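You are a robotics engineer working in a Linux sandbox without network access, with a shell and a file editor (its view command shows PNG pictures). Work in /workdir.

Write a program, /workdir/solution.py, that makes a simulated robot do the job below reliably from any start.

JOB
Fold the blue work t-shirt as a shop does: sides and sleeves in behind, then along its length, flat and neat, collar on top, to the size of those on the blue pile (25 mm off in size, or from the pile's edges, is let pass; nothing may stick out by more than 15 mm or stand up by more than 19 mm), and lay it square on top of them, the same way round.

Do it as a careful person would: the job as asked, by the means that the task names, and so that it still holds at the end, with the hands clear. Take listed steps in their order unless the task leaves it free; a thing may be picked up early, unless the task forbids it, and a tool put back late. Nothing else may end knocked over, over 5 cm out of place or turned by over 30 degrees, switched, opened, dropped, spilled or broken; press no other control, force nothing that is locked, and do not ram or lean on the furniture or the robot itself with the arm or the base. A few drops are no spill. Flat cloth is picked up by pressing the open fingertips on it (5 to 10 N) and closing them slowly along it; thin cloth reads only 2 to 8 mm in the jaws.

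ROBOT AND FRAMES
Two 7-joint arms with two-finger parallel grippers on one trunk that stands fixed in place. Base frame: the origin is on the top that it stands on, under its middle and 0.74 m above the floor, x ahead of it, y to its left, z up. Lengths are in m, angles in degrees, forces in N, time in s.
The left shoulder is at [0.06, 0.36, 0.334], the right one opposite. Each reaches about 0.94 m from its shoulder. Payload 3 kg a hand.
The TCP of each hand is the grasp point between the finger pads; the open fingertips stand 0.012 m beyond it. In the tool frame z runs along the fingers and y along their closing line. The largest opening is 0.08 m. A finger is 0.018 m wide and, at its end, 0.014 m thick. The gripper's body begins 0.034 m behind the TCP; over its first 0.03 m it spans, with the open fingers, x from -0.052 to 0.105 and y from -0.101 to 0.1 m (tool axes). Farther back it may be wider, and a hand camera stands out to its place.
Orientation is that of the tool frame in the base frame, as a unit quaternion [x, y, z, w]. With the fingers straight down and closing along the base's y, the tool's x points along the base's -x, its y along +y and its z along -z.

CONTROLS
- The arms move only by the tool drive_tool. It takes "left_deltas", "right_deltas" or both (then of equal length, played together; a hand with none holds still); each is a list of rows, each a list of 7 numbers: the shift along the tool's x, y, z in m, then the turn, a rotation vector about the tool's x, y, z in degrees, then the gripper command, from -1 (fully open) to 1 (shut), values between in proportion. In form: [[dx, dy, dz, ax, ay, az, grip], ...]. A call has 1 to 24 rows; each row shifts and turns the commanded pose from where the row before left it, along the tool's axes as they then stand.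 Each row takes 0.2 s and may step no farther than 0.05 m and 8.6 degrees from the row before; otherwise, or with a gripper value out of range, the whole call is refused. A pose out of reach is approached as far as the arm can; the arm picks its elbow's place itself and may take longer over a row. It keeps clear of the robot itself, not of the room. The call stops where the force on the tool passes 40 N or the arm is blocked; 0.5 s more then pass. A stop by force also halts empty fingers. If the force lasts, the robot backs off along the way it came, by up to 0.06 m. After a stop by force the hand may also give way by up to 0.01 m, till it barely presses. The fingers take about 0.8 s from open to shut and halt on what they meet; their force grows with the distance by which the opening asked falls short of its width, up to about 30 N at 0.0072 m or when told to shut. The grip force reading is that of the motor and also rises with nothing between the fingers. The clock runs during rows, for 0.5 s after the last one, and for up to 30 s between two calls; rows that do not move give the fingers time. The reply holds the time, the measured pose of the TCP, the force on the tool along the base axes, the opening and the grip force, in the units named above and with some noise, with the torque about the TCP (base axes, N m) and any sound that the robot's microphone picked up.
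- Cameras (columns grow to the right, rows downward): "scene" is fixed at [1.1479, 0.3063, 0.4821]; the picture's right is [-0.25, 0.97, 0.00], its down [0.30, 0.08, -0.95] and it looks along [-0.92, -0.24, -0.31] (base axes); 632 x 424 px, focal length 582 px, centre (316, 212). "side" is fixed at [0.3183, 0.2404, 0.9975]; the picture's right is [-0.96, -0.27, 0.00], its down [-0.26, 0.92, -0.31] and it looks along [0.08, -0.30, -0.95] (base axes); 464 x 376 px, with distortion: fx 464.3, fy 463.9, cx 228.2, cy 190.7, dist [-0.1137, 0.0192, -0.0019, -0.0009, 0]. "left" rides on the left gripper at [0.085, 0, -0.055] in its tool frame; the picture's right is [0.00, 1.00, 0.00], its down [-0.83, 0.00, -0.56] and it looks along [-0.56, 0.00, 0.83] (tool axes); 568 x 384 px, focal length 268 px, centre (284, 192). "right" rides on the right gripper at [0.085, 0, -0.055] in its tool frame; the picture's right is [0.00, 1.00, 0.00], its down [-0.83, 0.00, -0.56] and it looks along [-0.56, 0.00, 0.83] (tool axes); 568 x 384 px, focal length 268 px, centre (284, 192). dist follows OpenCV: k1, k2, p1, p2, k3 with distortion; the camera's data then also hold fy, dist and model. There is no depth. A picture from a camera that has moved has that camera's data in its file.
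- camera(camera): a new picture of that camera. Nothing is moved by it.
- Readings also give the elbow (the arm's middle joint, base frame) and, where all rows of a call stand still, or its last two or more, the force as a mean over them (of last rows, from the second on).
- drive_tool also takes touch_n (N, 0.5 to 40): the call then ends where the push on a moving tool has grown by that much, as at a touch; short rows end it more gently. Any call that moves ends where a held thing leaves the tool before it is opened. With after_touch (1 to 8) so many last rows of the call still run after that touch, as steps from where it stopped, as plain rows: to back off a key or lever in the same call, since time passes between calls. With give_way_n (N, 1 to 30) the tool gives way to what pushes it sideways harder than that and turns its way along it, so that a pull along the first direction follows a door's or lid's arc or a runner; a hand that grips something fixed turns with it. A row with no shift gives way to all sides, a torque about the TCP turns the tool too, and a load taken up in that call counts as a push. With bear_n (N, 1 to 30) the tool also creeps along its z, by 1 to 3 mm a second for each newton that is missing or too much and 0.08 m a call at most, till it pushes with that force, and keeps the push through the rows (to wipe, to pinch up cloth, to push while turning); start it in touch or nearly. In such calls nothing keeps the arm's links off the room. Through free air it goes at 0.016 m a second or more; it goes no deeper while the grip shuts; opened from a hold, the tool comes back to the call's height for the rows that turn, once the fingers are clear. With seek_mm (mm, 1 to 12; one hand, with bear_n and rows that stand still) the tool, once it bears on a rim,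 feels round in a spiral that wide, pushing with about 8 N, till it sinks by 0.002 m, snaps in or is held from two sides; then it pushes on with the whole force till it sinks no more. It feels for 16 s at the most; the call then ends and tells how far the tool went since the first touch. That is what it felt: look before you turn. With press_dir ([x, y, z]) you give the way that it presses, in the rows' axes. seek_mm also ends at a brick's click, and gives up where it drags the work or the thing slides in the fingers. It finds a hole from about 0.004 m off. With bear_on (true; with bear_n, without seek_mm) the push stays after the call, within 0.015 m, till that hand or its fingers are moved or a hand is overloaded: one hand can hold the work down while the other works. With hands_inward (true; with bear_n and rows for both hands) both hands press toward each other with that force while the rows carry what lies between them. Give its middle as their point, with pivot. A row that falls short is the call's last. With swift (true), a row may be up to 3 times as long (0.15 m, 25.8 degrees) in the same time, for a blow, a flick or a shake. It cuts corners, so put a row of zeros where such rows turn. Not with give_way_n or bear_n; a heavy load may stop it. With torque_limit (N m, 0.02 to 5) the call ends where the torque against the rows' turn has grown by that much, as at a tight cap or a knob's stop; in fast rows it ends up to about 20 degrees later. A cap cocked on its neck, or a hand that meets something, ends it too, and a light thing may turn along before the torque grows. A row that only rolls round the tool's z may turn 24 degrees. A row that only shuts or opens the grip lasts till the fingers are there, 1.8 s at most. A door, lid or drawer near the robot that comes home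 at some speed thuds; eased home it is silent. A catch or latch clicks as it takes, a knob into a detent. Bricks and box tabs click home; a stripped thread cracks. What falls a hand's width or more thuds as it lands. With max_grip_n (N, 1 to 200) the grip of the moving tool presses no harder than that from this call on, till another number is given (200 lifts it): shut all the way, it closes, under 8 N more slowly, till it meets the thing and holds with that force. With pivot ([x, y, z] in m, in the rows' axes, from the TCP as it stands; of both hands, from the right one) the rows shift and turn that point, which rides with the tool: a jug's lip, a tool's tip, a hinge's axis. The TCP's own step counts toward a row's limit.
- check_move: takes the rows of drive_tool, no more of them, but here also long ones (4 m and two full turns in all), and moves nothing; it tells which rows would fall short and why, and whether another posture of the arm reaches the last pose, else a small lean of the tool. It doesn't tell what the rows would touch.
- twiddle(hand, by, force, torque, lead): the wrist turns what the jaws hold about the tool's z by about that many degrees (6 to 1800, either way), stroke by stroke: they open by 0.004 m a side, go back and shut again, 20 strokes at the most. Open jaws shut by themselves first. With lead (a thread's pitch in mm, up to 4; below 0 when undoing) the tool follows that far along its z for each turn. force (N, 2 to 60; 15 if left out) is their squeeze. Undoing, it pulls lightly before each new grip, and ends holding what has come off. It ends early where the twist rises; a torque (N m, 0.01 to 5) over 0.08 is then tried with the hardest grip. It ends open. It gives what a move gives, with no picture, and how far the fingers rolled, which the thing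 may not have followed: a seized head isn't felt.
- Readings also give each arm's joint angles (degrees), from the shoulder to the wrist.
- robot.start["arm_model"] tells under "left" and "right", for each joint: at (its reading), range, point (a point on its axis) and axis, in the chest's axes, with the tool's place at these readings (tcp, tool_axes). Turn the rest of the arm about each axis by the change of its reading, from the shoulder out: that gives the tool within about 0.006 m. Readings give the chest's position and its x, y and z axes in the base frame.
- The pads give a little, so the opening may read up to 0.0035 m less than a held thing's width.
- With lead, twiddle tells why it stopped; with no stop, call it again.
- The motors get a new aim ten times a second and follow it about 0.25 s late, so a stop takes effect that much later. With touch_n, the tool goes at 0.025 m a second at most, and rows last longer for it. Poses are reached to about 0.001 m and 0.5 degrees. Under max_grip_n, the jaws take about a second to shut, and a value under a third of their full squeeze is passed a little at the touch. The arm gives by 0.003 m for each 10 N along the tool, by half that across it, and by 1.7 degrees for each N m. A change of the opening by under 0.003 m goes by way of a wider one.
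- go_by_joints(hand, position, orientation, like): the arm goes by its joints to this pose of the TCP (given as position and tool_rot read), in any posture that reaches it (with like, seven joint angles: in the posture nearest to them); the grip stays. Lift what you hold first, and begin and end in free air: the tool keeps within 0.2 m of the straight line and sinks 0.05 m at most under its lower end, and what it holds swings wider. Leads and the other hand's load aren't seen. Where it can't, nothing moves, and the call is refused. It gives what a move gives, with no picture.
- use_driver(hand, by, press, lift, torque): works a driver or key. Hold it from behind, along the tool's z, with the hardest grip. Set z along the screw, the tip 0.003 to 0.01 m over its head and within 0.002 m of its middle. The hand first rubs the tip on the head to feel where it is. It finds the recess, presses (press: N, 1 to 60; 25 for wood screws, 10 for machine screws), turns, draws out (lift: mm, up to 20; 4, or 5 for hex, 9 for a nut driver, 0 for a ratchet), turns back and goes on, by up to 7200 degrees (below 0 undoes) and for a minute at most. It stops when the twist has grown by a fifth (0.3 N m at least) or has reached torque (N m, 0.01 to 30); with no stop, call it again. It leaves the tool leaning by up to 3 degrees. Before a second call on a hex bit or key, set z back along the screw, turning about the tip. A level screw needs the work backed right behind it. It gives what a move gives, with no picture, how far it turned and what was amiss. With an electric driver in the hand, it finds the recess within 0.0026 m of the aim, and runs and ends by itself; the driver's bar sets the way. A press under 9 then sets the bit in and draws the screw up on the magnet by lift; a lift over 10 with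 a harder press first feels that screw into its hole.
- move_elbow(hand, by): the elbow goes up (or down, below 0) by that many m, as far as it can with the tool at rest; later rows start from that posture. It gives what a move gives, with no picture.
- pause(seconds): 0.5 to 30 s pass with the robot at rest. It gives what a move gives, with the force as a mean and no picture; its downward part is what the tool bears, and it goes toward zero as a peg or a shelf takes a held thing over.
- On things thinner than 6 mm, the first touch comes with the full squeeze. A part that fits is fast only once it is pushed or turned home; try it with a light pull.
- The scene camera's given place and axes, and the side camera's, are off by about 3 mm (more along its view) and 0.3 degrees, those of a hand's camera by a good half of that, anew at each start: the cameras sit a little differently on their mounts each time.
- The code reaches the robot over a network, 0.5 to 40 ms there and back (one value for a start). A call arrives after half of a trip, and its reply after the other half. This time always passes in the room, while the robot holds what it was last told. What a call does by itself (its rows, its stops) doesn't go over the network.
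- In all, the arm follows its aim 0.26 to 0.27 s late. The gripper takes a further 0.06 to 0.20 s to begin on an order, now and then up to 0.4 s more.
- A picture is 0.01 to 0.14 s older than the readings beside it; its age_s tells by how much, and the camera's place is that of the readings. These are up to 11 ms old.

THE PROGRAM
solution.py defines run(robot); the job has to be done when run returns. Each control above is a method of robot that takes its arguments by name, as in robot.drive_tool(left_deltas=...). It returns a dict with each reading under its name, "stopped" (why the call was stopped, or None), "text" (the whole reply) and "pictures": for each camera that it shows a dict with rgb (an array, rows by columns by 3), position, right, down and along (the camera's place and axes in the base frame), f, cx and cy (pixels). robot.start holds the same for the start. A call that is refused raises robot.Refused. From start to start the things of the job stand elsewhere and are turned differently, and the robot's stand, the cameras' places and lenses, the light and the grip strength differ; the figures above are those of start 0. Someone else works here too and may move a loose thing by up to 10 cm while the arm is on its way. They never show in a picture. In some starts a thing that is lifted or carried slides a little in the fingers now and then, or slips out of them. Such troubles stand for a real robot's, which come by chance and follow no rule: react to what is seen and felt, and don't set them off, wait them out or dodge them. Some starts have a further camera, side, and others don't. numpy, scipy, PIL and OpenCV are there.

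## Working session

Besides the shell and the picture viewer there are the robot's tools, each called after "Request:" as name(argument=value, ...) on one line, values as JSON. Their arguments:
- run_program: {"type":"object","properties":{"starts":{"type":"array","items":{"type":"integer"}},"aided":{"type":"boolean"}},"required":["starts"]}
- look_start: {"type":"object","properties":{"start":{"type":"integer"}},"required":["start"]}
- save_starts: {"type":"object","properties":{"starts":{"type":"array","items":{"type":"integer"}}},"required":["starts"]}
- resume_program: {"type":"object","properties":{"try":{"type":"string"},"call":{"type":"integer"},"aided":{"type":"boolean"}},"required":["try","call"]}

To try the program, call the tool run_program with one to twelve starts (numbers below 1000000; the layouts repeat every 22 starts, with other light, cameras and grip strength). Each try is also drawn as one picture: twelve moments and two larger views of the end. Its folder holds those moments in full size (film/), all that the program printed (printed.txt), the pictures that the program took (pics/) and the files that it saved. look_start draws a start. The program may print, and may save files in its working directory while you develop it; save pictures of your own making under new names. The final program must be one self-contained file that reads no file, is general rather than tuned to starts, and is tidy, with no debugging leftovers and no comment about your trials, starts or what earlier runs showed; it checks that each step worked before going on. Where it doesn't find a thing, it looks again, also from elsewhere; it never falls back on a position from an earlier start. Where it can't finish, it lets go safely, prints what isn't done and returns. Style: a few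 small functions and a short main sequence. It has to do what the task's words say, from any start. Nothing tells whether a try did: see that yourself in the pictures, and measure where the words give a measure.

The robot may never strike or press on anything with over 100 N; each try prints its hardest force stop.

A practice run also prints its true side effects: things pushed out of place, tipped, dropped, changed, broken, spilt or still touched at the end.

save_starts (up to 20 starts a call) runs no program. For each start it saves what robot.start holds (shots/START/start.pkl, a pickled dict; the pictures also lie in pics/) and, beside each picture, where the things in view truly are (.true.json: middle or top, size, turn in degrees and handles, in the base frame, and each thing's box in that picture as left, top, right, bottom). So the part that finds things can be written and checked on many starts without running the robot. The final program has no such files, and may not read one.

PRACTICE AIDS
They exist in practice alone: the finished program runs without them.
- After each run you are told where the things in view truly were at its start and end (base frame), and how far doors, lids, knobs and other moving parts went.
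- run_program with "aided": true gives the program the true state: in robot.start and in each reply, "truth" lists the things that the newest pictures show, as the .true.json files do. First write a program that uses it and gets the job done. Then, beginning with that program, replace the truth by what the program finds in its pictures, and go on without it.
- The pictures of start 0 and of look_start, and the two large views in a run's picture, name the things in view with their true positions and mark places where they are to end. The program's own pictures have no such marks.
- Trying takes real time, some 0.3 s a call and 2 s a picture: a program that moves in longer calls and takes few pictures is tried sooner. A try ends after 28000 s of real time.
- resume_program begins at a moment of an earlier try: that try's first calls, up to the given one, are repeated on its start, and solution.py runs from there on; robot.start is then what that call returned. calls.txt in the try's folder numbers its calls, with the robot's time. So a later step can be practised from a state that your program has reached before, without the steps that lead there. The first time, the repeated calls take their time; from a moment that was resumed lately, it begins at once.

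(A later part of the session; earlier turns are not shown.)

Request:
run_program(starts=[0,1,2,3,4,7], aided=true)

```text
start 0: the program ran to its end; ended at 120 s after 54 calls; force stops 0; side effects: none; picture: runs/024_start0/film.png
truly, at the start (base frame, m): blue work t-shirt middle [0.313, 0.057, 0.016], its own corners (two of the hem, then the upper outer ends) [[0.307, -0.207, 0.002], [0.347, 0.244, 0.002], [0.387, 0.236, 0.029], [0.187, -0.102, 0.001]], the middle of its top edge [0.14, 0.18, 0.002], 45% lying open; folded work t-shirt middle [0.305, 0.6, 0.029], turned 96.0 degrees; folded work t-shirt middle [0.291, 0.588, 0.009], turned 94.0 degrees
truly, at the end (base frame, m): blue work t-shirt middle [0.313, 0.057, 0.016], its own corners (two of the hem, then the upper outer ends) [[0.307, -0.207, 0.002], [0.347, 0.244, 0.002], [0.387, 0.236, 0.029], [0.187, -0.102, 0.001]], the middle of its top edge [0.14, 0.18, 0.002], 45% lying open

start 1: the program ran to its end; ended at 142 s after 61 calls; force stops 0; side effects: crew pile was pushed out of place; crew shirt is still touched; picture: runs/024_start1/film.png
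truly, at the start (base frame, m): blue work t-shirt middle [0.343, 0.13, 0.016], its own corners (two of the hem, then the upper outer ends) [[0.287, -0.128, 0.002], [0.412, 0.307, 0.002], [0.45, 0.292, 0.029], [0.19, -0.001, 0.001]], the middle of its top edge [0.197, 0.284, 0.002], 45% lying open; folded work t-shirt middle [0.267, 0.69, 0.029], turned 104.0 degrees; folded work t-shirt middle [0.255, 0.679, 0.009], turned 101.0 degrees
truly, at the end (base frame, m): blue work t-shirt middle [0.137, 0.5, 0.025], its own corners (two of the hem, then the upper outer ends) [[0.138, 0.362, 0.006], [0.169, 0.547, 0.024], [0.178, 0.586, 0.024], [0.034, 0.48, 0.021]], the middle of its top edge [-0.003, 0.503, 0.013], 18% lying open

start 2: the program ran to its end; ended at 48 s after 23 calls; force stops 0; side effects: crew pile was pushed out of place; picture: runs/024_start2/film.png
truly, at the start (base frame, m): blue work t-shirt middle [0.349, 0.15, 0.016], its own corners (two of the hem, then the upper outer ends) [[0.364, -0.114, 0.002], [0.367, 0.339, 0.002], [0.408, 0.335, 0.029], [0.237, -0.018, 0.001]], the middle of its top edge [0.166, 0.258, 0.002], 45% lying open; folded work t-shirt middle [0.201, 0.612, 0.029], turned 91.0 degrees; folded work t-shirt middle [0.184, 0.607, 0.009], turned 88.0 degrees
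truly, at the end (base frame, m): blue work t-shirt middle [0.349, 0.15, 0.016], its own corners (two of the hem, then the upper outer ends) [[0.364, -0.114, 0.002], [0.367, 0.339, 0.002], [0.408, 0.335, 0.029], [0.237, -0.018, 0.001]], the middle of its top edge [0.166, 0.258, 0.002], 45% lying open

start 3: the program ran to its end; ended at 149 s after 66 calls; force stops 0; side effects: none; picture: runs/024_start3/film.png
truly, at the start (base frame, m): blue work t-shirt middle [0.351, 0.114, 0.016], its own corners (two of the hem, then the upper outer ends) [[0.356, -0.15, 0.002], [0.377, 0.302, 0.002], [0.417, 0.297, 0.029], [0.232, -0.05, 0.001]], the middle of its top edge [0.173, 0.229, 0.002], 45% lying open; folded work t-shirt middle [0.234, 0.637, 0.029], turned 100.0 degrees; folded work t-shirt middle [0.22, 0.622, 0.009], turned 98.0 degrees
truly, at the end (base frame, m): blue work t-shirt middle [0.336, 0.379, 0.018], its own corners (two of the hem, then the upper outer ends) [[0.254, 0.259, 0.016], [0.398, 0.465, 0.012], [0.376, 0.464, 0.009], [0.227, 0.174, 0.003]], the middle of its top edge [0.184, 0.473, 0.002], 31% lying open

start 4: the program ran to its end; ended at 129 s after 55 calls; force stops 0; side effects: none; picture: runs/024_start4/film.png
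truly, at the start (base frame, m): blue work t-shirt middle [0.348, 0.133, 0.016], its own corners (two of the hem, then the upper outer ends) [[0.319, -0.129, 0.002], [0.399, 0.317, 0.002], [0.438, 0.306, 0.029], [0.209, -0.014, 0.001]], the middle of its top edge [0.187, 0.271, 0.002], 45% lying open; folded work t-shirt middle [0.314, 0.7, 0.029], turned 82.0 degrees; folded work t-shirt middle [0.298, 0.701, 0.009], turned 79.0 degrees
truly, at the end (base frame, m): blue work t-shirt middle [0.35, 0.146, 0.014], its own corners (two of the hem, then the upper outer ends) [[0.319, -0.129, 0.002], [0.399, 0.317, 0.002], [0.433, 0.323, 0.018], [0.211, -0.001, 0.001]], the middle of its top edge [0.189, 0.289, 0.002], 46% lying open

start 7: the program ran to its end; ended at 131 s after 60 calls; force stops 0; side effects: none; picture: runs/024_start7/film.png
truly, at the start (base frame, m): blue work t-shirt middle [0.356, 0.062, 0.016], its own corners (two of the hem, then the upper outer ends) [[0.352, -0.202, 0.002], [0.388, 0.249, 0.002], [0.428, 0.242, 0.029], [0.231, -0.097, 0.001]], the middle of its top edge [0.182, 0.184, 0.002], 45% lying open; folded work t-shirt middle [0.258, 0.623, 0.029], turned 105.0 degrees; folded work t-shirt middle [0.246, 0.613, 0.009], turned 102.0 degrees
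truly, at the end (base frame, m): blue work t-shirt middle [0.356, 0.062, 0.016], its own corners (two of the hem, then the upper outer ends) [[0.352, -0.202, 0.002], [0.388, 0.249, 0.002], [0.428, 0.242, 0.029], [0.231, -0.097, 0.001]], the middle of its top edge [0.182, 0.184, 0.002], 45% lying open
```

Request:
run_program(starts=[11,12,13,15,19,21], aided=true)

```text
start 11: the program ran to its end; ended at 106 s after 48 calls; force stops 5, the hardest at 49 N; side effects: crew pile was pushed out of place; picture: runs/025_start11/film.png
truly, at the start (base frame, m): blue work t-shirt middle [0.338, 0.137, 0.016], its own corners (two of the hem, then the upper outer ends) [[0.342, -0.127, 0.002], [0.364, 0.325, 0.002], [0.405, 0.319, 0.029], [0.219, -0.027, 0.001]], the middle of its top edge [0.16, 0.253, 0.002], 45% lying open; folded work t-shirt middle [0.202, 0.625, 0.029], turned 92.0 degrees; folded work t-shirt middle [0.185, 0.619, 0.009], turned 89.0 degrees
truly, at the end (base frame, m): blue work t-shirt middle [0.419, 0.378, 0.029], its own corners (two of the hem, then the upper outer ends) [[0.442, 0.218, 0.002], [0.398, 0.42, 0.024], [0.444, 0.437, 0.029], [0.399, 0.395, 0.004]], the middle of its top edge [0.225, 0.403, 0.002], 17% lying open

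start 12: the program ran to its end; ended at 120 s after 52 calls; force stops 0; side effects: none; picture: runs/025_start12/film.png
truly, at the start (base frame, m): blue work t-shirt middle [0.345, 0.059, 0.016], its own corners (two of the hem, then the upper outer ends) [[0.307, -0.203, 0.002], [0.401, 0.24, 0.002], [0.44, 0.228, 0.029], [0.201, -0.084, 0.001]], the middle of its top edge [0.188, 0.202, 0.002], 45% lying open; folded work t-shirt middle [0.337, 0.612, 0.029], turned 88.0 degrees; folded work t-shirt middle [0.32, 0.611, 0.009], turned 86.0 degrees
truly, at the end (base frame, m): blue work t-shirt middle [0.345, 0.059, 0.016], its own corners (two of the hem, then the upper outer ends) [[0.307, -0.203, 0.002], [0.401, 0.24, 0.002], [0.44, 0.228, 0.029], [0.201, -0.084, 0.001]], the middle of its top edge [0.188, 0.202, 0.002], 45% lying open

start 13: the program ran to its end; ended at 124 s after 52 calls; force stops 0; side effects: none; picture: runs/025_start13/film.png
truly, at the start (base frame, m): blue work t-shirt middle [0.349, 0.088, 0.016], its own corners (two of the hem, then the upper outer ends) [[0.338, -0.176, 0.002], [0.386, 0.274, 0.002], [0.425, 0.266, 0.029], [0.22, -0.068, 0.001]], the middle of its top edge [0.177, 0.214, 0.002], 45% lying open; folded work t-shirt middle [0.333, 0.617, 0.029], turned 82.0 degrees; folded work t-shirt middle [0.317, 0.618, 0.009], turned 79.0 degrees
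truly, at the end (base frame, m): blue work t-shirt middle [0.349, 0.088, 0.016], its own corners (two of the hem, then the upper outer ends) [[0.338, -0.176, 0.002], [0.386, 0.274, 0.002], [0.425, 0.266, 0.029], [0.22, -0.068, 0.001]], the middle of its top edge [0.177, 0.214, 0.002], 45% lying open

start 15: the program ran to its end; ended at 126 s after 54 calls; force stops 0; side effects: none; picture: runs/025_start15/film.png
truly, at the start (base frame, m): blue work t-shirt middle [0.366, 0.063, 0.016], its own corners (two of the hem, then the upper outer ends) [[0.366, -0.201, 0.002], [0.395, 0.251, 0.002], [0.435, 0.244, 0.029], [0.244, -0.098, 0.001]], the middle of its top edge [0.19, 0.182, 0.002], 45% lying open; folded work t-shirt middle [0.226, 0.6, 0.029], turned 83.0 degrees; folded work t-shirt middle [0.21, 0.602, 0.009], turned 81.0 degrees
truly, at the end (base frame, m): blue work t-shirt middle [0.366, 0.063, 0.016], its own corners (two of the hem, then the upper outer ends) [[0.366, -0.201, 0.002], [0.395, 0.251, 0.002], [0.435, 0.244, 0.029], [0.244, -0.098, 0.001]], the middle of its top edge [0.19, 0.182, 0.002], 45% lying open

start 19: the program ran to its end; ended at 122 s after 54 calls; force stops 0; side effects: none; picture: runs/025_start19/film.png
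truly, at the start (base frame, m): blue work t-shirt middle [0.347, 0.095, 0.016], its own corners (two of the hem, then the upper outer ends) [[0.388, -0.166, 0.002], [0.348, 0.285, 0.002], [0.389, 0.285, 0.029], [0.252, -0.083, 0.001]], the middle of its top edge [0.155, 0.185, 0.002], 45% lying open; folded work t-shirt middle [0.3, 0.603, 0.029], turned 79.0 degrees; folded work t-shirt middle [0.285, 0.601, 0.009], turned 77.0 degrees
truly, at the end (base frame, m): blue work t-shirt middle [0.347, 0.095, 0.016], its own corners (two of the hem, then the upper outer ends) [[0.388, -0.166, 0.002], [0.348, 0.285, 0.002], [0.389, 0.285, 0.029], [0.252, -0.083, 0.001]], the middle of its top edge [0.155, 0.185, 0.002], 45% lying open

start 21: the program ran to its end; ended at 152 s after 63 calls; force stops 0; side effects: crew pile was pushed out of place; picture: runs/025_start21/film.png
truly, at the start (base frame, m): blue work t-shirt middle [0.377, 0.165, 0.016], its own corners (two of the hem, then the upper outer ends) [[0.432, -0.094, 0.002], [0.367, 0.354, 0.002], [0.407, 0.356, 0.029], [0.292, -0.019, 0.001]], the middle of its top edge [0.18, 0.244, 0.002], 45% lying open; folded work t-shirt middle [0.287, 0.66, 0.029], turned 83.0 degrees; folded work t-shirt middle [0.27, 0.661, 0.009], turned 80.0 degrees
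truly, at the end (base frame, m): blue work t-shirt middle [0.099, 0.597, 0.031], its own corners (two of the hem, then the upper outer ends) [[0.041, 0.608, 0.049], [0.114, 0.656, 0.019], [0.16, 0.63, 0.033], [0.059, 0.604, 0.001]], the middle of its top edge [-0.047, 0.688, 0.002], 14% lying open
```

```bash
cd /workdir; for d in runs/024_* runs/025_*; do echo "== $d $(head -1 $d/log.txt)"; grep -E "GOAL|box|EXC|!" $d/log.txt | cut -c1-110 | awk '{printf "%s |", $0} END {print ""}' | sed 's/  */ /g; s/ 0\.3[45][0-9] 0\.2[78][0-9]* / /g' | cut -c1-900; done
```

```text
== runs/024_start0 {'scoop180': 0, 'scoop0': 14} 1797940777.7613297
 box [0.308 0.598] 6.724 | GOAL 90 [0.187 0.8 ] 55 | box [0.191 0.799] 54.828 | GOAL -90 [0.375 0.744] 90 | box [0.361 0.749] 92.457 | GOAL 180 [0.365 0.6 ] 90 | box [0.365 0.611] 91.871 | GOAL 0 [0.39 0.78] 90 | box [0.376 0.77 ] 90.125 | GOAL 180 [0.365 0.6 ] 90 | box [0.371 0.611] 92.513 | GOAL 0 [0.39 0.78] 90 | box [0.377 0.769] 90.425 | GOAL 90 [0.178 0.8 ] 55 | box [0.198 0.819] 54.863 | GOAL -90 [0.308 0.598] 10.7 | box [0.327 0.611] 13.399 |
== runs/024_start1 {'scoop180': 0, 'scoop0': 10} 1797940777.9012306
 box [0.271 0.693] 14.045 | GOAL 90 [0.184 0.82 ] 55 | box [0.181 0.813] 54.911 | GOAL -90 [0.375 0.755] 90 | box [0.361 0.764] 92.983 | GOAL 180 [0.365 0.6 ] 90 | box [0.369 0.616] 92.424 | GOAL 0 [0.39 0.78] 90 | box [0.377 0.774] 91.222 | GOAL 180 [0.365 0.6 ] 90 | box [0.332 0.407] 86.156 0.784 0.383 | GOAL 0 [0.39 0.78] 90 | box [0.375 0.521] 93.803 0.554 0.362 | GOAL 0 [0.39 0.742] 90 | box [0.373 0.599] 97.65 0.556 0.355 | GOAL 90 [0.188 0.805] 55 | box [0.209 0.668] 52.598 0.662 0.298 | GOAL -90 [0.271 0.693] 18.0 | box [0.257 0.623] 19.012 0.656 0.375 | GOAL 90 [0.271 0.693] 19.0 |EXC Trouble('the pile lies too near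 the arm to be pushed') ['guarded:49', 'job:13', 'return_pile:351', 'push:3 |
== runs/024_start2 {'scoop180': 3, 'scoop0': 14} 1797940777.7624333
 box [0.209 0.606] 0.935 0.35 0.276 | GOAL 90 [0.106 0.8 ] 55 | box [0.103 0.784] 55.539 | GOAL -90 [0.375 0.703] 90 | box [0.365 0.708] 92.279 | GOAL 180 [0.365 0.6 ] 90 | box [0.323 0.404] 86.138 0.778 0.352 | GOAL 0 [0.39 0.78] 90 |EXC Refused('it found no way there; nothing moved') ['guarded:49', 'job:12', 'push:319', 'swing_to:181', '<lam |
== runs/024_start3 {'scoop180': 3, 'scoop0': 18} 1797940777.8851836
 box [0.237 0.641] 10.449 | GOAL 90 [0.134 0.8 ] 55 | box [0.131 0.793] 54.531 | GOAL -90 [0.375 0.72 ] 90 | box [0.36 0.726] 92.564 | GOAL 180 [0.365 0.6 ] 90 | box [0.365 0.616] 92.646 | GOAL 0 [0.39 0.78] 90 | box [0.383 0.774] 92.573 | GOAL 180 [0.365 0.6 ] 90 | box [0.38 0.616] 93.622 | GOAL 0 [0.39 0.78] 90 | box [0.382 0.77 ] 90.748 | GOAL 90 [0.126 0.8 ] 55 | box [0.154 0.832] 54.597 | GOAL -90 [0.237 0.641] 14.4 | box [0.271 0.428] 13.181 0.423 0.733 | GOAL 90 [0.237 0.641] 13.2 | box [0.28 0.473] 14.142 0.429 0.649 | GOAL 90 [0.237 0.641] 14.1 | box [0.271 0.512] 22.625 0.445 0.574 |
== runs/024_start4 {'scoop180': -4, 'scoop0': 14} 1797940777.7643983
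 box [0.318 0.7 ] -8.909 | GOAL 90 [0.227 0.914] 55 | box [0.225 0.906] 55.248 | GOAL -90 [0.375 0.816] 90 | box [0.362 0.852] 93.053 0.36 0.28 | GOAL 180 [0.365 0.6 ] 90 | box [0.374 0.614] 92.733 | GOAL 0 [0.39 0.78] 90 | box [0.379 0.771] 91.337 | GOAL 180 [0.365 0.6 ] 90 | box [0.378 0.612] 92.582 | GOAL 0 [0.39 0.78] 90 | box [0.385 0.771] 90.48 | GOAL 90 [0.225 0.899] 55 | box [0.215 0.876] 55.601 | GOAL -90 [0.318 0.7 ] -4.9 | box [0.306 0.711] -3.47 |
== runs/024_start7 {'scoop180': -4, 'scoop0': 10} 1797940777.9084463
 box [0.261 0.621] 15.508 | GOAL 90 [0.135 0.8 ] 55 | box [0.138 0.794] 54.836 | GOAL -90 [0.375 0.723] 90 | box [0.364 0.727] 92.75 | GOAL 180 [0.365 0.6 ] 90 | box [0.368 0.607] 92.318 | GOAL 0 [0.39 0.78] 90 | box [0.38 0.768] 91.503 | GOAL 180 [0.365 0.6 ] 90 | box [0.376 0.606] 92.982 | GOAL 0 [0.39 0.78] 90 | box [0.381 0.767] 90.595 | GOAL 90 [0.125 0.8 ] 55 | box [0.155 0.827] 53.954 | GOAL -90 [0.261 0.621] 19.5 | box [0.29 0.638] 23.345 | GOAL -180 [0.261 0.621] 23.3 | box [0.269 0.627] 25.984 |
== runs/025_start11 {'scoop180': 0, 'scoop0': 14, 'push_step': 0.018} 1797941528.4394317
 box [0.209 0.624] 2.041 | GOAL 90 [0.114 0.8 ] 55 | box [0.112 0.787] 54.714 | GOAL -90 [0.375 0.708] 90 | ! stopped in row 19 (left hand): the force on the tool passed its limit at 40 N (the readings are from aft | ! stopped in row 3 (left hand): the force on the tool passed its limit at 40 N (the readings are from afte | box [0.351 0.721] 94.158 | GOAL 180 [0.365 0.6 ] 90 | box [0.365 0.616] 92.278 | GOAL 0 [0.39 0.78] 90 | box [0.371 0.767] 90.804 | GOAL 180 [0.365 0.6 ] 90 | box [0.319 0.409] 86.402 0.785 0.361 | GOAL 0 [0.39 0.78] 90 | ! the left wrist leant on something, up to 41 N | ! stopped (left hand): the arm was blocked; the commanded pose is now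 the measured one | ! stopped in row 13 (left hand): the force on the tool passed its limit at 42 N (the readings are from aft | ! stopped in row 4 (left hand): the force on the tool passed its limit at 49 N (the readings are from af
== runs/025_start12 {'scoop180': 6, 'scoop0': 14} 1797941528.4843626
 box [0.34 0.612] -2.087 | GOAL 90 [0.246 0.8 ] 55 | box [0.243 0.796] 55.792 | GOAL -90 [0.375 0.756] 90 | box [0.362 0.766] 93.985 | GOAL 180 [0.365 0.6 ] 90 | box [0.365 0.612] 93.142 | GOAL 0 [0.39 0.78] 90 | box [0.382 0.772] 92.784 | GOAL 180 [0.365 0.6 ] 90 | box [0.379 0.611] 94.396 | GOAL 0 [0.39 0.78] 90 | box [0.382 0.775] 91.383 | GOAL 90 [0.238 0.8 ] 55 | box [0.246 0.808] 55.948 | GOAL -90 [0.34 0.612] 1.9 | box [0.335 0.622] 3.466 0.35 0.274 |
== runs/025_start13 {'scoop180': 6, 'scoop0': 10} 1797941528.5939038
 box [0.332 0.617] -9.113 | GOAL 90 [0.241 0.832] 55 | box [0.238 0.831] 55.099 | GOAL -90 [0.375 0.748] 90 | box [0.359 0.789] 92.745 | GOAL 180 [0.365 0.6 ] 90 | box [0.364 0.616] 93.102 | GOAL 0 [0.39 0.78] 90 | box [0.378 0.773] 92.844 | GOAL 180 [0.365 0.6 ] 90 | box [0.376 0.613] 93.851 | GOAL 0 [0.39 0.78] 90 | box [0.38 0.773] 90.751 | GOAL 90 [0.239 0.817] 55 | box [0.239 0.818] 54.83 | GOAL -90 [0.332 0.617] -5.1 | box [0.319 0.631] -4.837 |
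== runs/025_start15 {'scoop180': -8, 'scoop0': 14} 1797941528.4500365
 box [0.227 0.599] -7.286 | GOAL 90 [0.135 0.807] 55 | box [0.136 0.806] 54.86 | GOAL -90 [0.375 0.734] 90 | box [0.358 0.746] 92.724 | GOAL 180 [0.365 0.6 ] 90 | box [0.371 0.613] 91.82 | GOAL 0 [0.39 0.78] 90 | box [0.381 0.771] 91.187 | GOAL 180 [0.365 0.6 ] 90 | box [0.374 0.61 ] 92.062 | GOAL 0 [0.39 0.78] 90 | box [0.386 0.771] 90.242 | GOAL 90 [0.13 0.8 ] 55 | box [0.16 0.831] 54.544 | GOAL -90 [0.227 0.599] -3.3 | box [0.24 0.606] -1.558 |
== runs/025_start19 {'scoop180': 0, 'scoop0': 18} 1797941528.4324572
 box [0.304 0.601] -11.882 | GOAL 90 [0.215 0.826] 55 | box [0.215 0.816] 55.633 | GOAL -90 [0.375 0.768] 90 | box [0.361 0.777] 93.227 | GOAL 180 [0.365 0.6 ] 90 | box [0.37 0.613] 92.774 | GOAL 0 [0.39 0.78] 90 | box [0.377 0.77 ] 90.765 | GOAL 180 [0.365 0.6 ] 90 | box [0.374 0.612] 92.705 | GOAL 0 [0.39 0.78] 90 | box [0.38 0.768] 90.335 | GOAL 90 [0.212 0.811] 55 | box [0.223 0.815] 54.629 | GOAL -90 [0.304 0.601] -7.9 | box [0.302 0.612] -8.078 |
== runs/025_start21 {'scoop180': -8, 'scoop0': 6} 1797941528.5785213
 box [0.286 0.657] -7.974 | GOAL 90 [0.194 0.867] 55 | box [0.194 0.865] 55.192 | GOAL -90 [0.375 0.756] 90 | box [0.356 0.807] 92.629 | GOAL 180 [0.365 0.6 ] 90 | box [0.336 0.406] 87.623 0.776 0.337 | GOAL 0 [0.39 0.78] 90 | box [0.366 0.472] 88.462 0.648 0.292 | GOAL 180 [0.365 0.6 ] 90 | box [0.362 0.427] 87.156 0.745 0.294 | GOAL 0 [0.39 0.78] 90 | box [0.381 0.553] 100.851 0.571 0.297 | GOAL 0 [0.39 0.79] 90 | box [0.373 0.646] 102.656 0.542 0.304 | GOAL 90 [0.193 0.852] 55 | box [0.207 0.761] 51.401 0.56 0.295 | GOAL -90 [0.286 0.657] -4.0 | box [0.271 0.645] -4.687 0.571 0.336 |
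```

```bash
cd /workdir; python3 - <<'E'
from PIL import Image
fs=['runs/016_start1/film.png','runs/016_start11/film.png','runs/016_start16/film.png','runs/023_start7/film.png','runs/023_start8/film.png','runs/023_start2/film.png']
W=Image.new('RGB',(1920,1350))
for i,f in enumerate(fs):
    im=Image.open(f).crop((0,0,1280,600)).resize((960,450)) 
    W.paste(im,((i%2)*960,(i//2)*450))
W.save('pics/s.png')
E
```

```text
(no output)
```

View /workdir/pics/s.png

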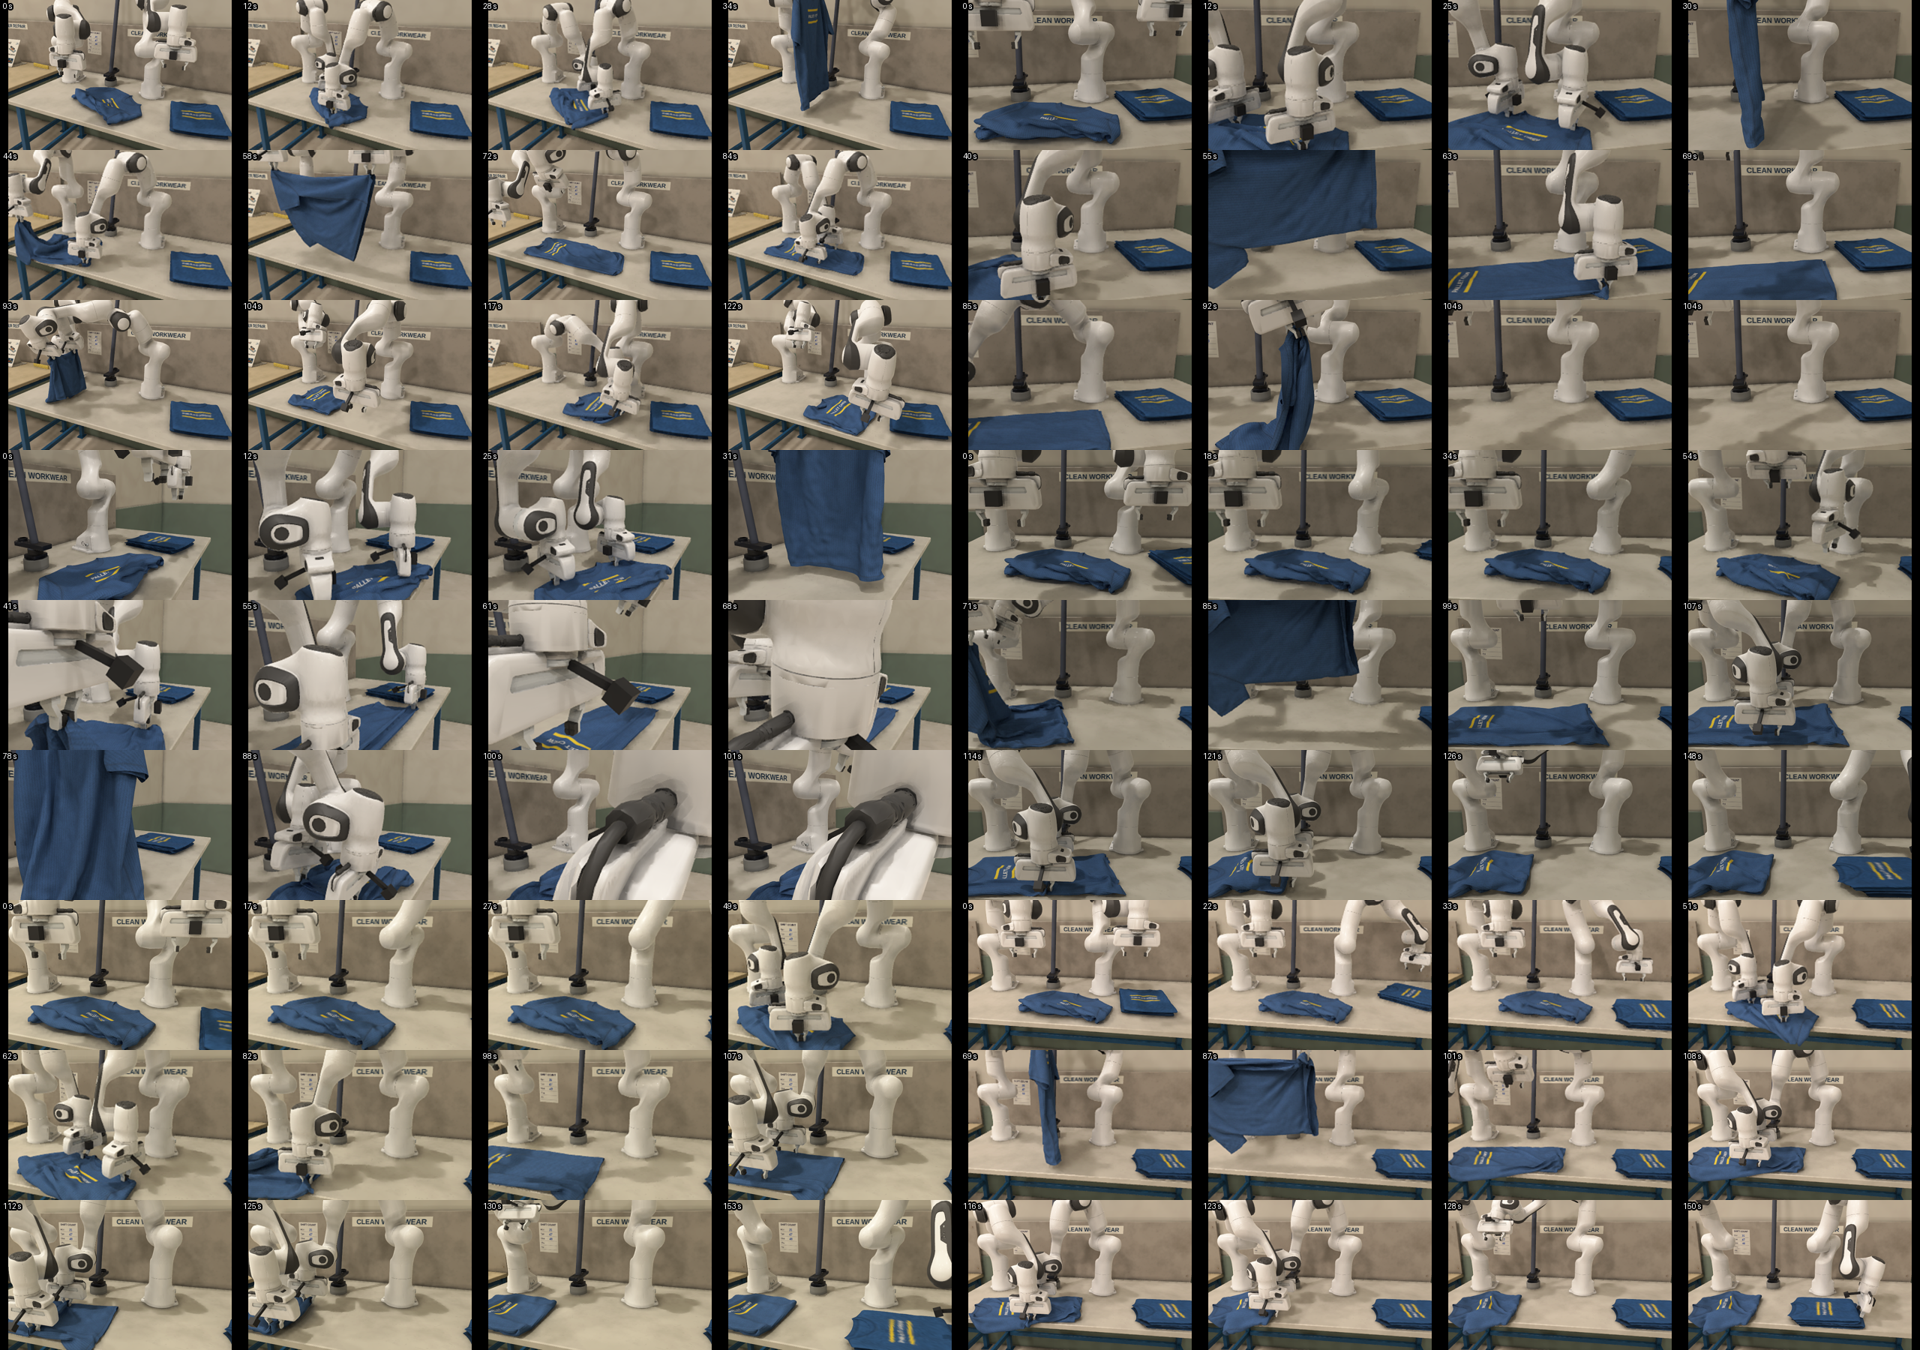

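```bash
cd /workdir; grep -l "left the tool" runs/0*/{printed,log}.txt 2>/dev/null; grep -h -B3 "left the tool" runs/0*/{printed,log}.txt 2>/dev/null | cut -c1-230 | tail -60; for d in runs/023_*; do echo "$d $(grep -E 'spread:391|take_hem:417|fold_sides:43[679]|fold_length:48[37]' $d/log.txt | grep -v pic | grep -oE ' (F\[[^]]*\] )?w[0-9]\.[0-9]' | tr -d '\n')"; done
```

```text
runs/009_start0/log.txt
runs/009_start4/log.txt
runs/009_start8/log.txt
[12 355s sim 26.9] pinch
   l [0.306, 0.272, 0.015] F [-0.53, -0.7, 5.81] w 0.0053 q [-62, -52, 116, 166, 105, 47, 13]
   r [0.155, 0.035, 0.015] F [-0.16, -0.63, 6.09] w 0.0045 q [59, 23, 12, 150, -23, 9, 38]
    ! 15 stopped in row 11 (right hand): the held thing left the tool; the commanded pose is now the measured one
--
   r [0.399, 0.051, 0.36] F [0.0, 0.6, 0.3] w 0.0301 q [25, 12, 18, 99, 19, 95, 42]
     {'centre': [0.373, 0.119, 0.017], 'top_z': 0.057, 'own_corners': [[0.319, -0.129, 0.002], [0.421, 0.303, 0.002], [0.465, 0.288, 0.029], [0.245, -0.034, 0.001]], 'lies_open': 0.4, 'neck': [0.228, 0.24, 0.002]}
{'left': array([0.32512944, 0.33660004]), 'right': array([0.15732482, 0.12506846])}
    ! 12 stopped in row 5 (left hand): the held thing left the tool; the commanded pose is now the measured one
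--
[25 828s sim 47.1] pinch
   l [0.449, 0.329, 0.15] F [0.07, -0.07, -0.24] w 0.0036 q [77, -9, -80, 151, 16, 42, -14]
   r [0.351, -0.143, 0.016] F [-0.98, 0.4, 5.81] w 0.0022 q [13, 22, 12, 155, -52, 6, 65]
    ! 27 stopped in row 13 (right hand): the held thing left the tool; the commanded pose is now the measured one
runs/023_start0  F[-1,2,6] w3.4 F[0,0,6] w4.6 F[-1,-1,6] w4.0 w4.0 w4.1 F[0,-6,-1] w4.1 F[0,6,-2] w3.5 F[0,-6,0] w4.3 F[0,6,-2] w3.5 F[0,0,5] w4.0 F[0,-1,4] w4.2 w3.9 w4.4
runs/023_start1  F[-1,1,3] w2.9 F[0,-2,9] w2.6 F[0,-1,7] w4.5 F[0,-12,-1] w4.7 F[0,11,0] w2.3 F[1,-12,-2] w4.7 F[-1,12,-2] w2.3 F[0,-14,0] w4.7 F[-1,13,-2] w2.4 F[0,-1,6] w7.0 F[-1,-2,6] w7.4 w6.9 w7.2
runs/023_start10  F[-2,-2,7] w2.8 F[-1,1,7] w2.5 F[0,-1,7] w4.7 w4.7 w2.4 F[0,-5,0] w4.7 F[0,5,-1] w2.4 F[0,-6,1] w4.7 F[1,6,-1] w2.5 F[-1,0,4] w4.0 F[0,-1,6] w4.5 w4.0 w4.5
runs/023_start11  F[1,-2,6] w3.6 F[2,-1,8] w2.4 F[1,-1,5] w4.6 F[0,-8,-1] w4.6 F[-1,8,-1] w2.2 F[0,-9,-1] w4.6 F[0,9,0] w2.2 F[0,-12,0] w4.7 F[0,11,-1] w2.2 F[1,0,5] w7.6 F[1,-1,6] w7.6 w7.1 w7.1
runs/023_start16  F[0,0,5] w3.8 F[1,0,6] w2.5 F[0,0,7] w4.8 F[0,-6,-1] w4.9 F[0,6,-1] w2.2 F[1,-8,-1] w4.3 F[0,7,-1] w2.5 F[0,-9,0] w3.9 F[0,9,-1] w2.5 F[0,0,9] w6.7 F[-1,-1,8] w4.7 w6.6 w4.7
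runs/023_start2  F[-1,-1,5] w3.4 F[1,0,6] w2.3 F[0,0,5] w5.3 F[1,-13,-1] w5.6 F[0,13,0] w2.3 F[0,-13,-1] w5.6 F[-1,13,-1] w2.3 F[0,-16,0] w5.7 F[0,15,0] w2.3 F[-1,0,6] w7.4 F[-1,-1,5] w4.5 w6.9 w4.4
runs/023_start3  F[-1,-1,7] w3.6 F[0,0,6] w2.7 F[0,-1,8] w4.4 F[0,-3,0] w4.4 F[0,3,0] w2.7 F[0,-5,-1] w4.4 F[0,6,0] w3.0 F[0,-6,0] w4.4 F[0,6,-1] w2.8 F[0,-1,5] w6.8 F[-1,0,6] w4.7 w6.2 w4.6
runs/023_start4  F[-1,0,6] w3.8 F[0,0,5] w3.0 F[1,-2,4] w3.9 F[0,-9,-1] w4.0 F[0,9,0] w3.5 F[1,-11,0] w4.0 F[0,10,0] w2.7 F[0,-13,-1] w4.0 F[0,13,-1] w2.7 F[0,2,5] w7.2 F[-1,1,6] w7.8 w7.0 w7.7
runs/023_start6  F[0,0,7] w4.9 F[0,1,5] w2.5 F[0,0,5] w4.3 F[-1,-4,0] w4.3 F[0,4,0] w2.4 F[0,-6,-1] w4.3 F[0,6,-1] w2.4 F[-1,-7,-2] w4.3 F[0,8,-2] w2.4 F[0,0,5] w7.9 F[1,0,6] w6.5 w7.6 w6.4
runs/023_start7  F[-1,0,4] w4.0 F[0,-1,6] w4.8 F[1,0,6] w4.2 F[1,-12,0] w4.5 F[-1,12,0] w6.2 F[-1,-12,-1] w4.5 F[0,12,0] w6.3 F[0,-15,0] w4.5 F[0,16,-1] w6.8 F[-2,0,6] w7.1 F[0,1,6] w7.5 w6.9 w6.8
runs/023_start8  F[-1,0,6] w3.9 F[1,0,6] w4.4 F[-1,-1,7] w4.7 F[-1,-4,-1] w4.7 F[0,4,-1] w4.2 F[0,-7,0] w4.7 F[0,8,0] w4.6 F[0,-8,0] w4.7 F[0,8,-1] w4.6 F[0,0,6] w6.5 F[0,-1,8] w7.5 w6.4 w7.2
runs/023_start9  F[0,0,7] w4.0 F[1,0,6] w5.4 F[1,-2,6] w5.7 F[0,-4,-1] w5.6 F[-1,3,-1] w5.7 F[0,-6,0] w6.0 F[0,6,0] w6.0 F[1,-8,0] w6.1 F[-1,6,-2] w6.1
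```

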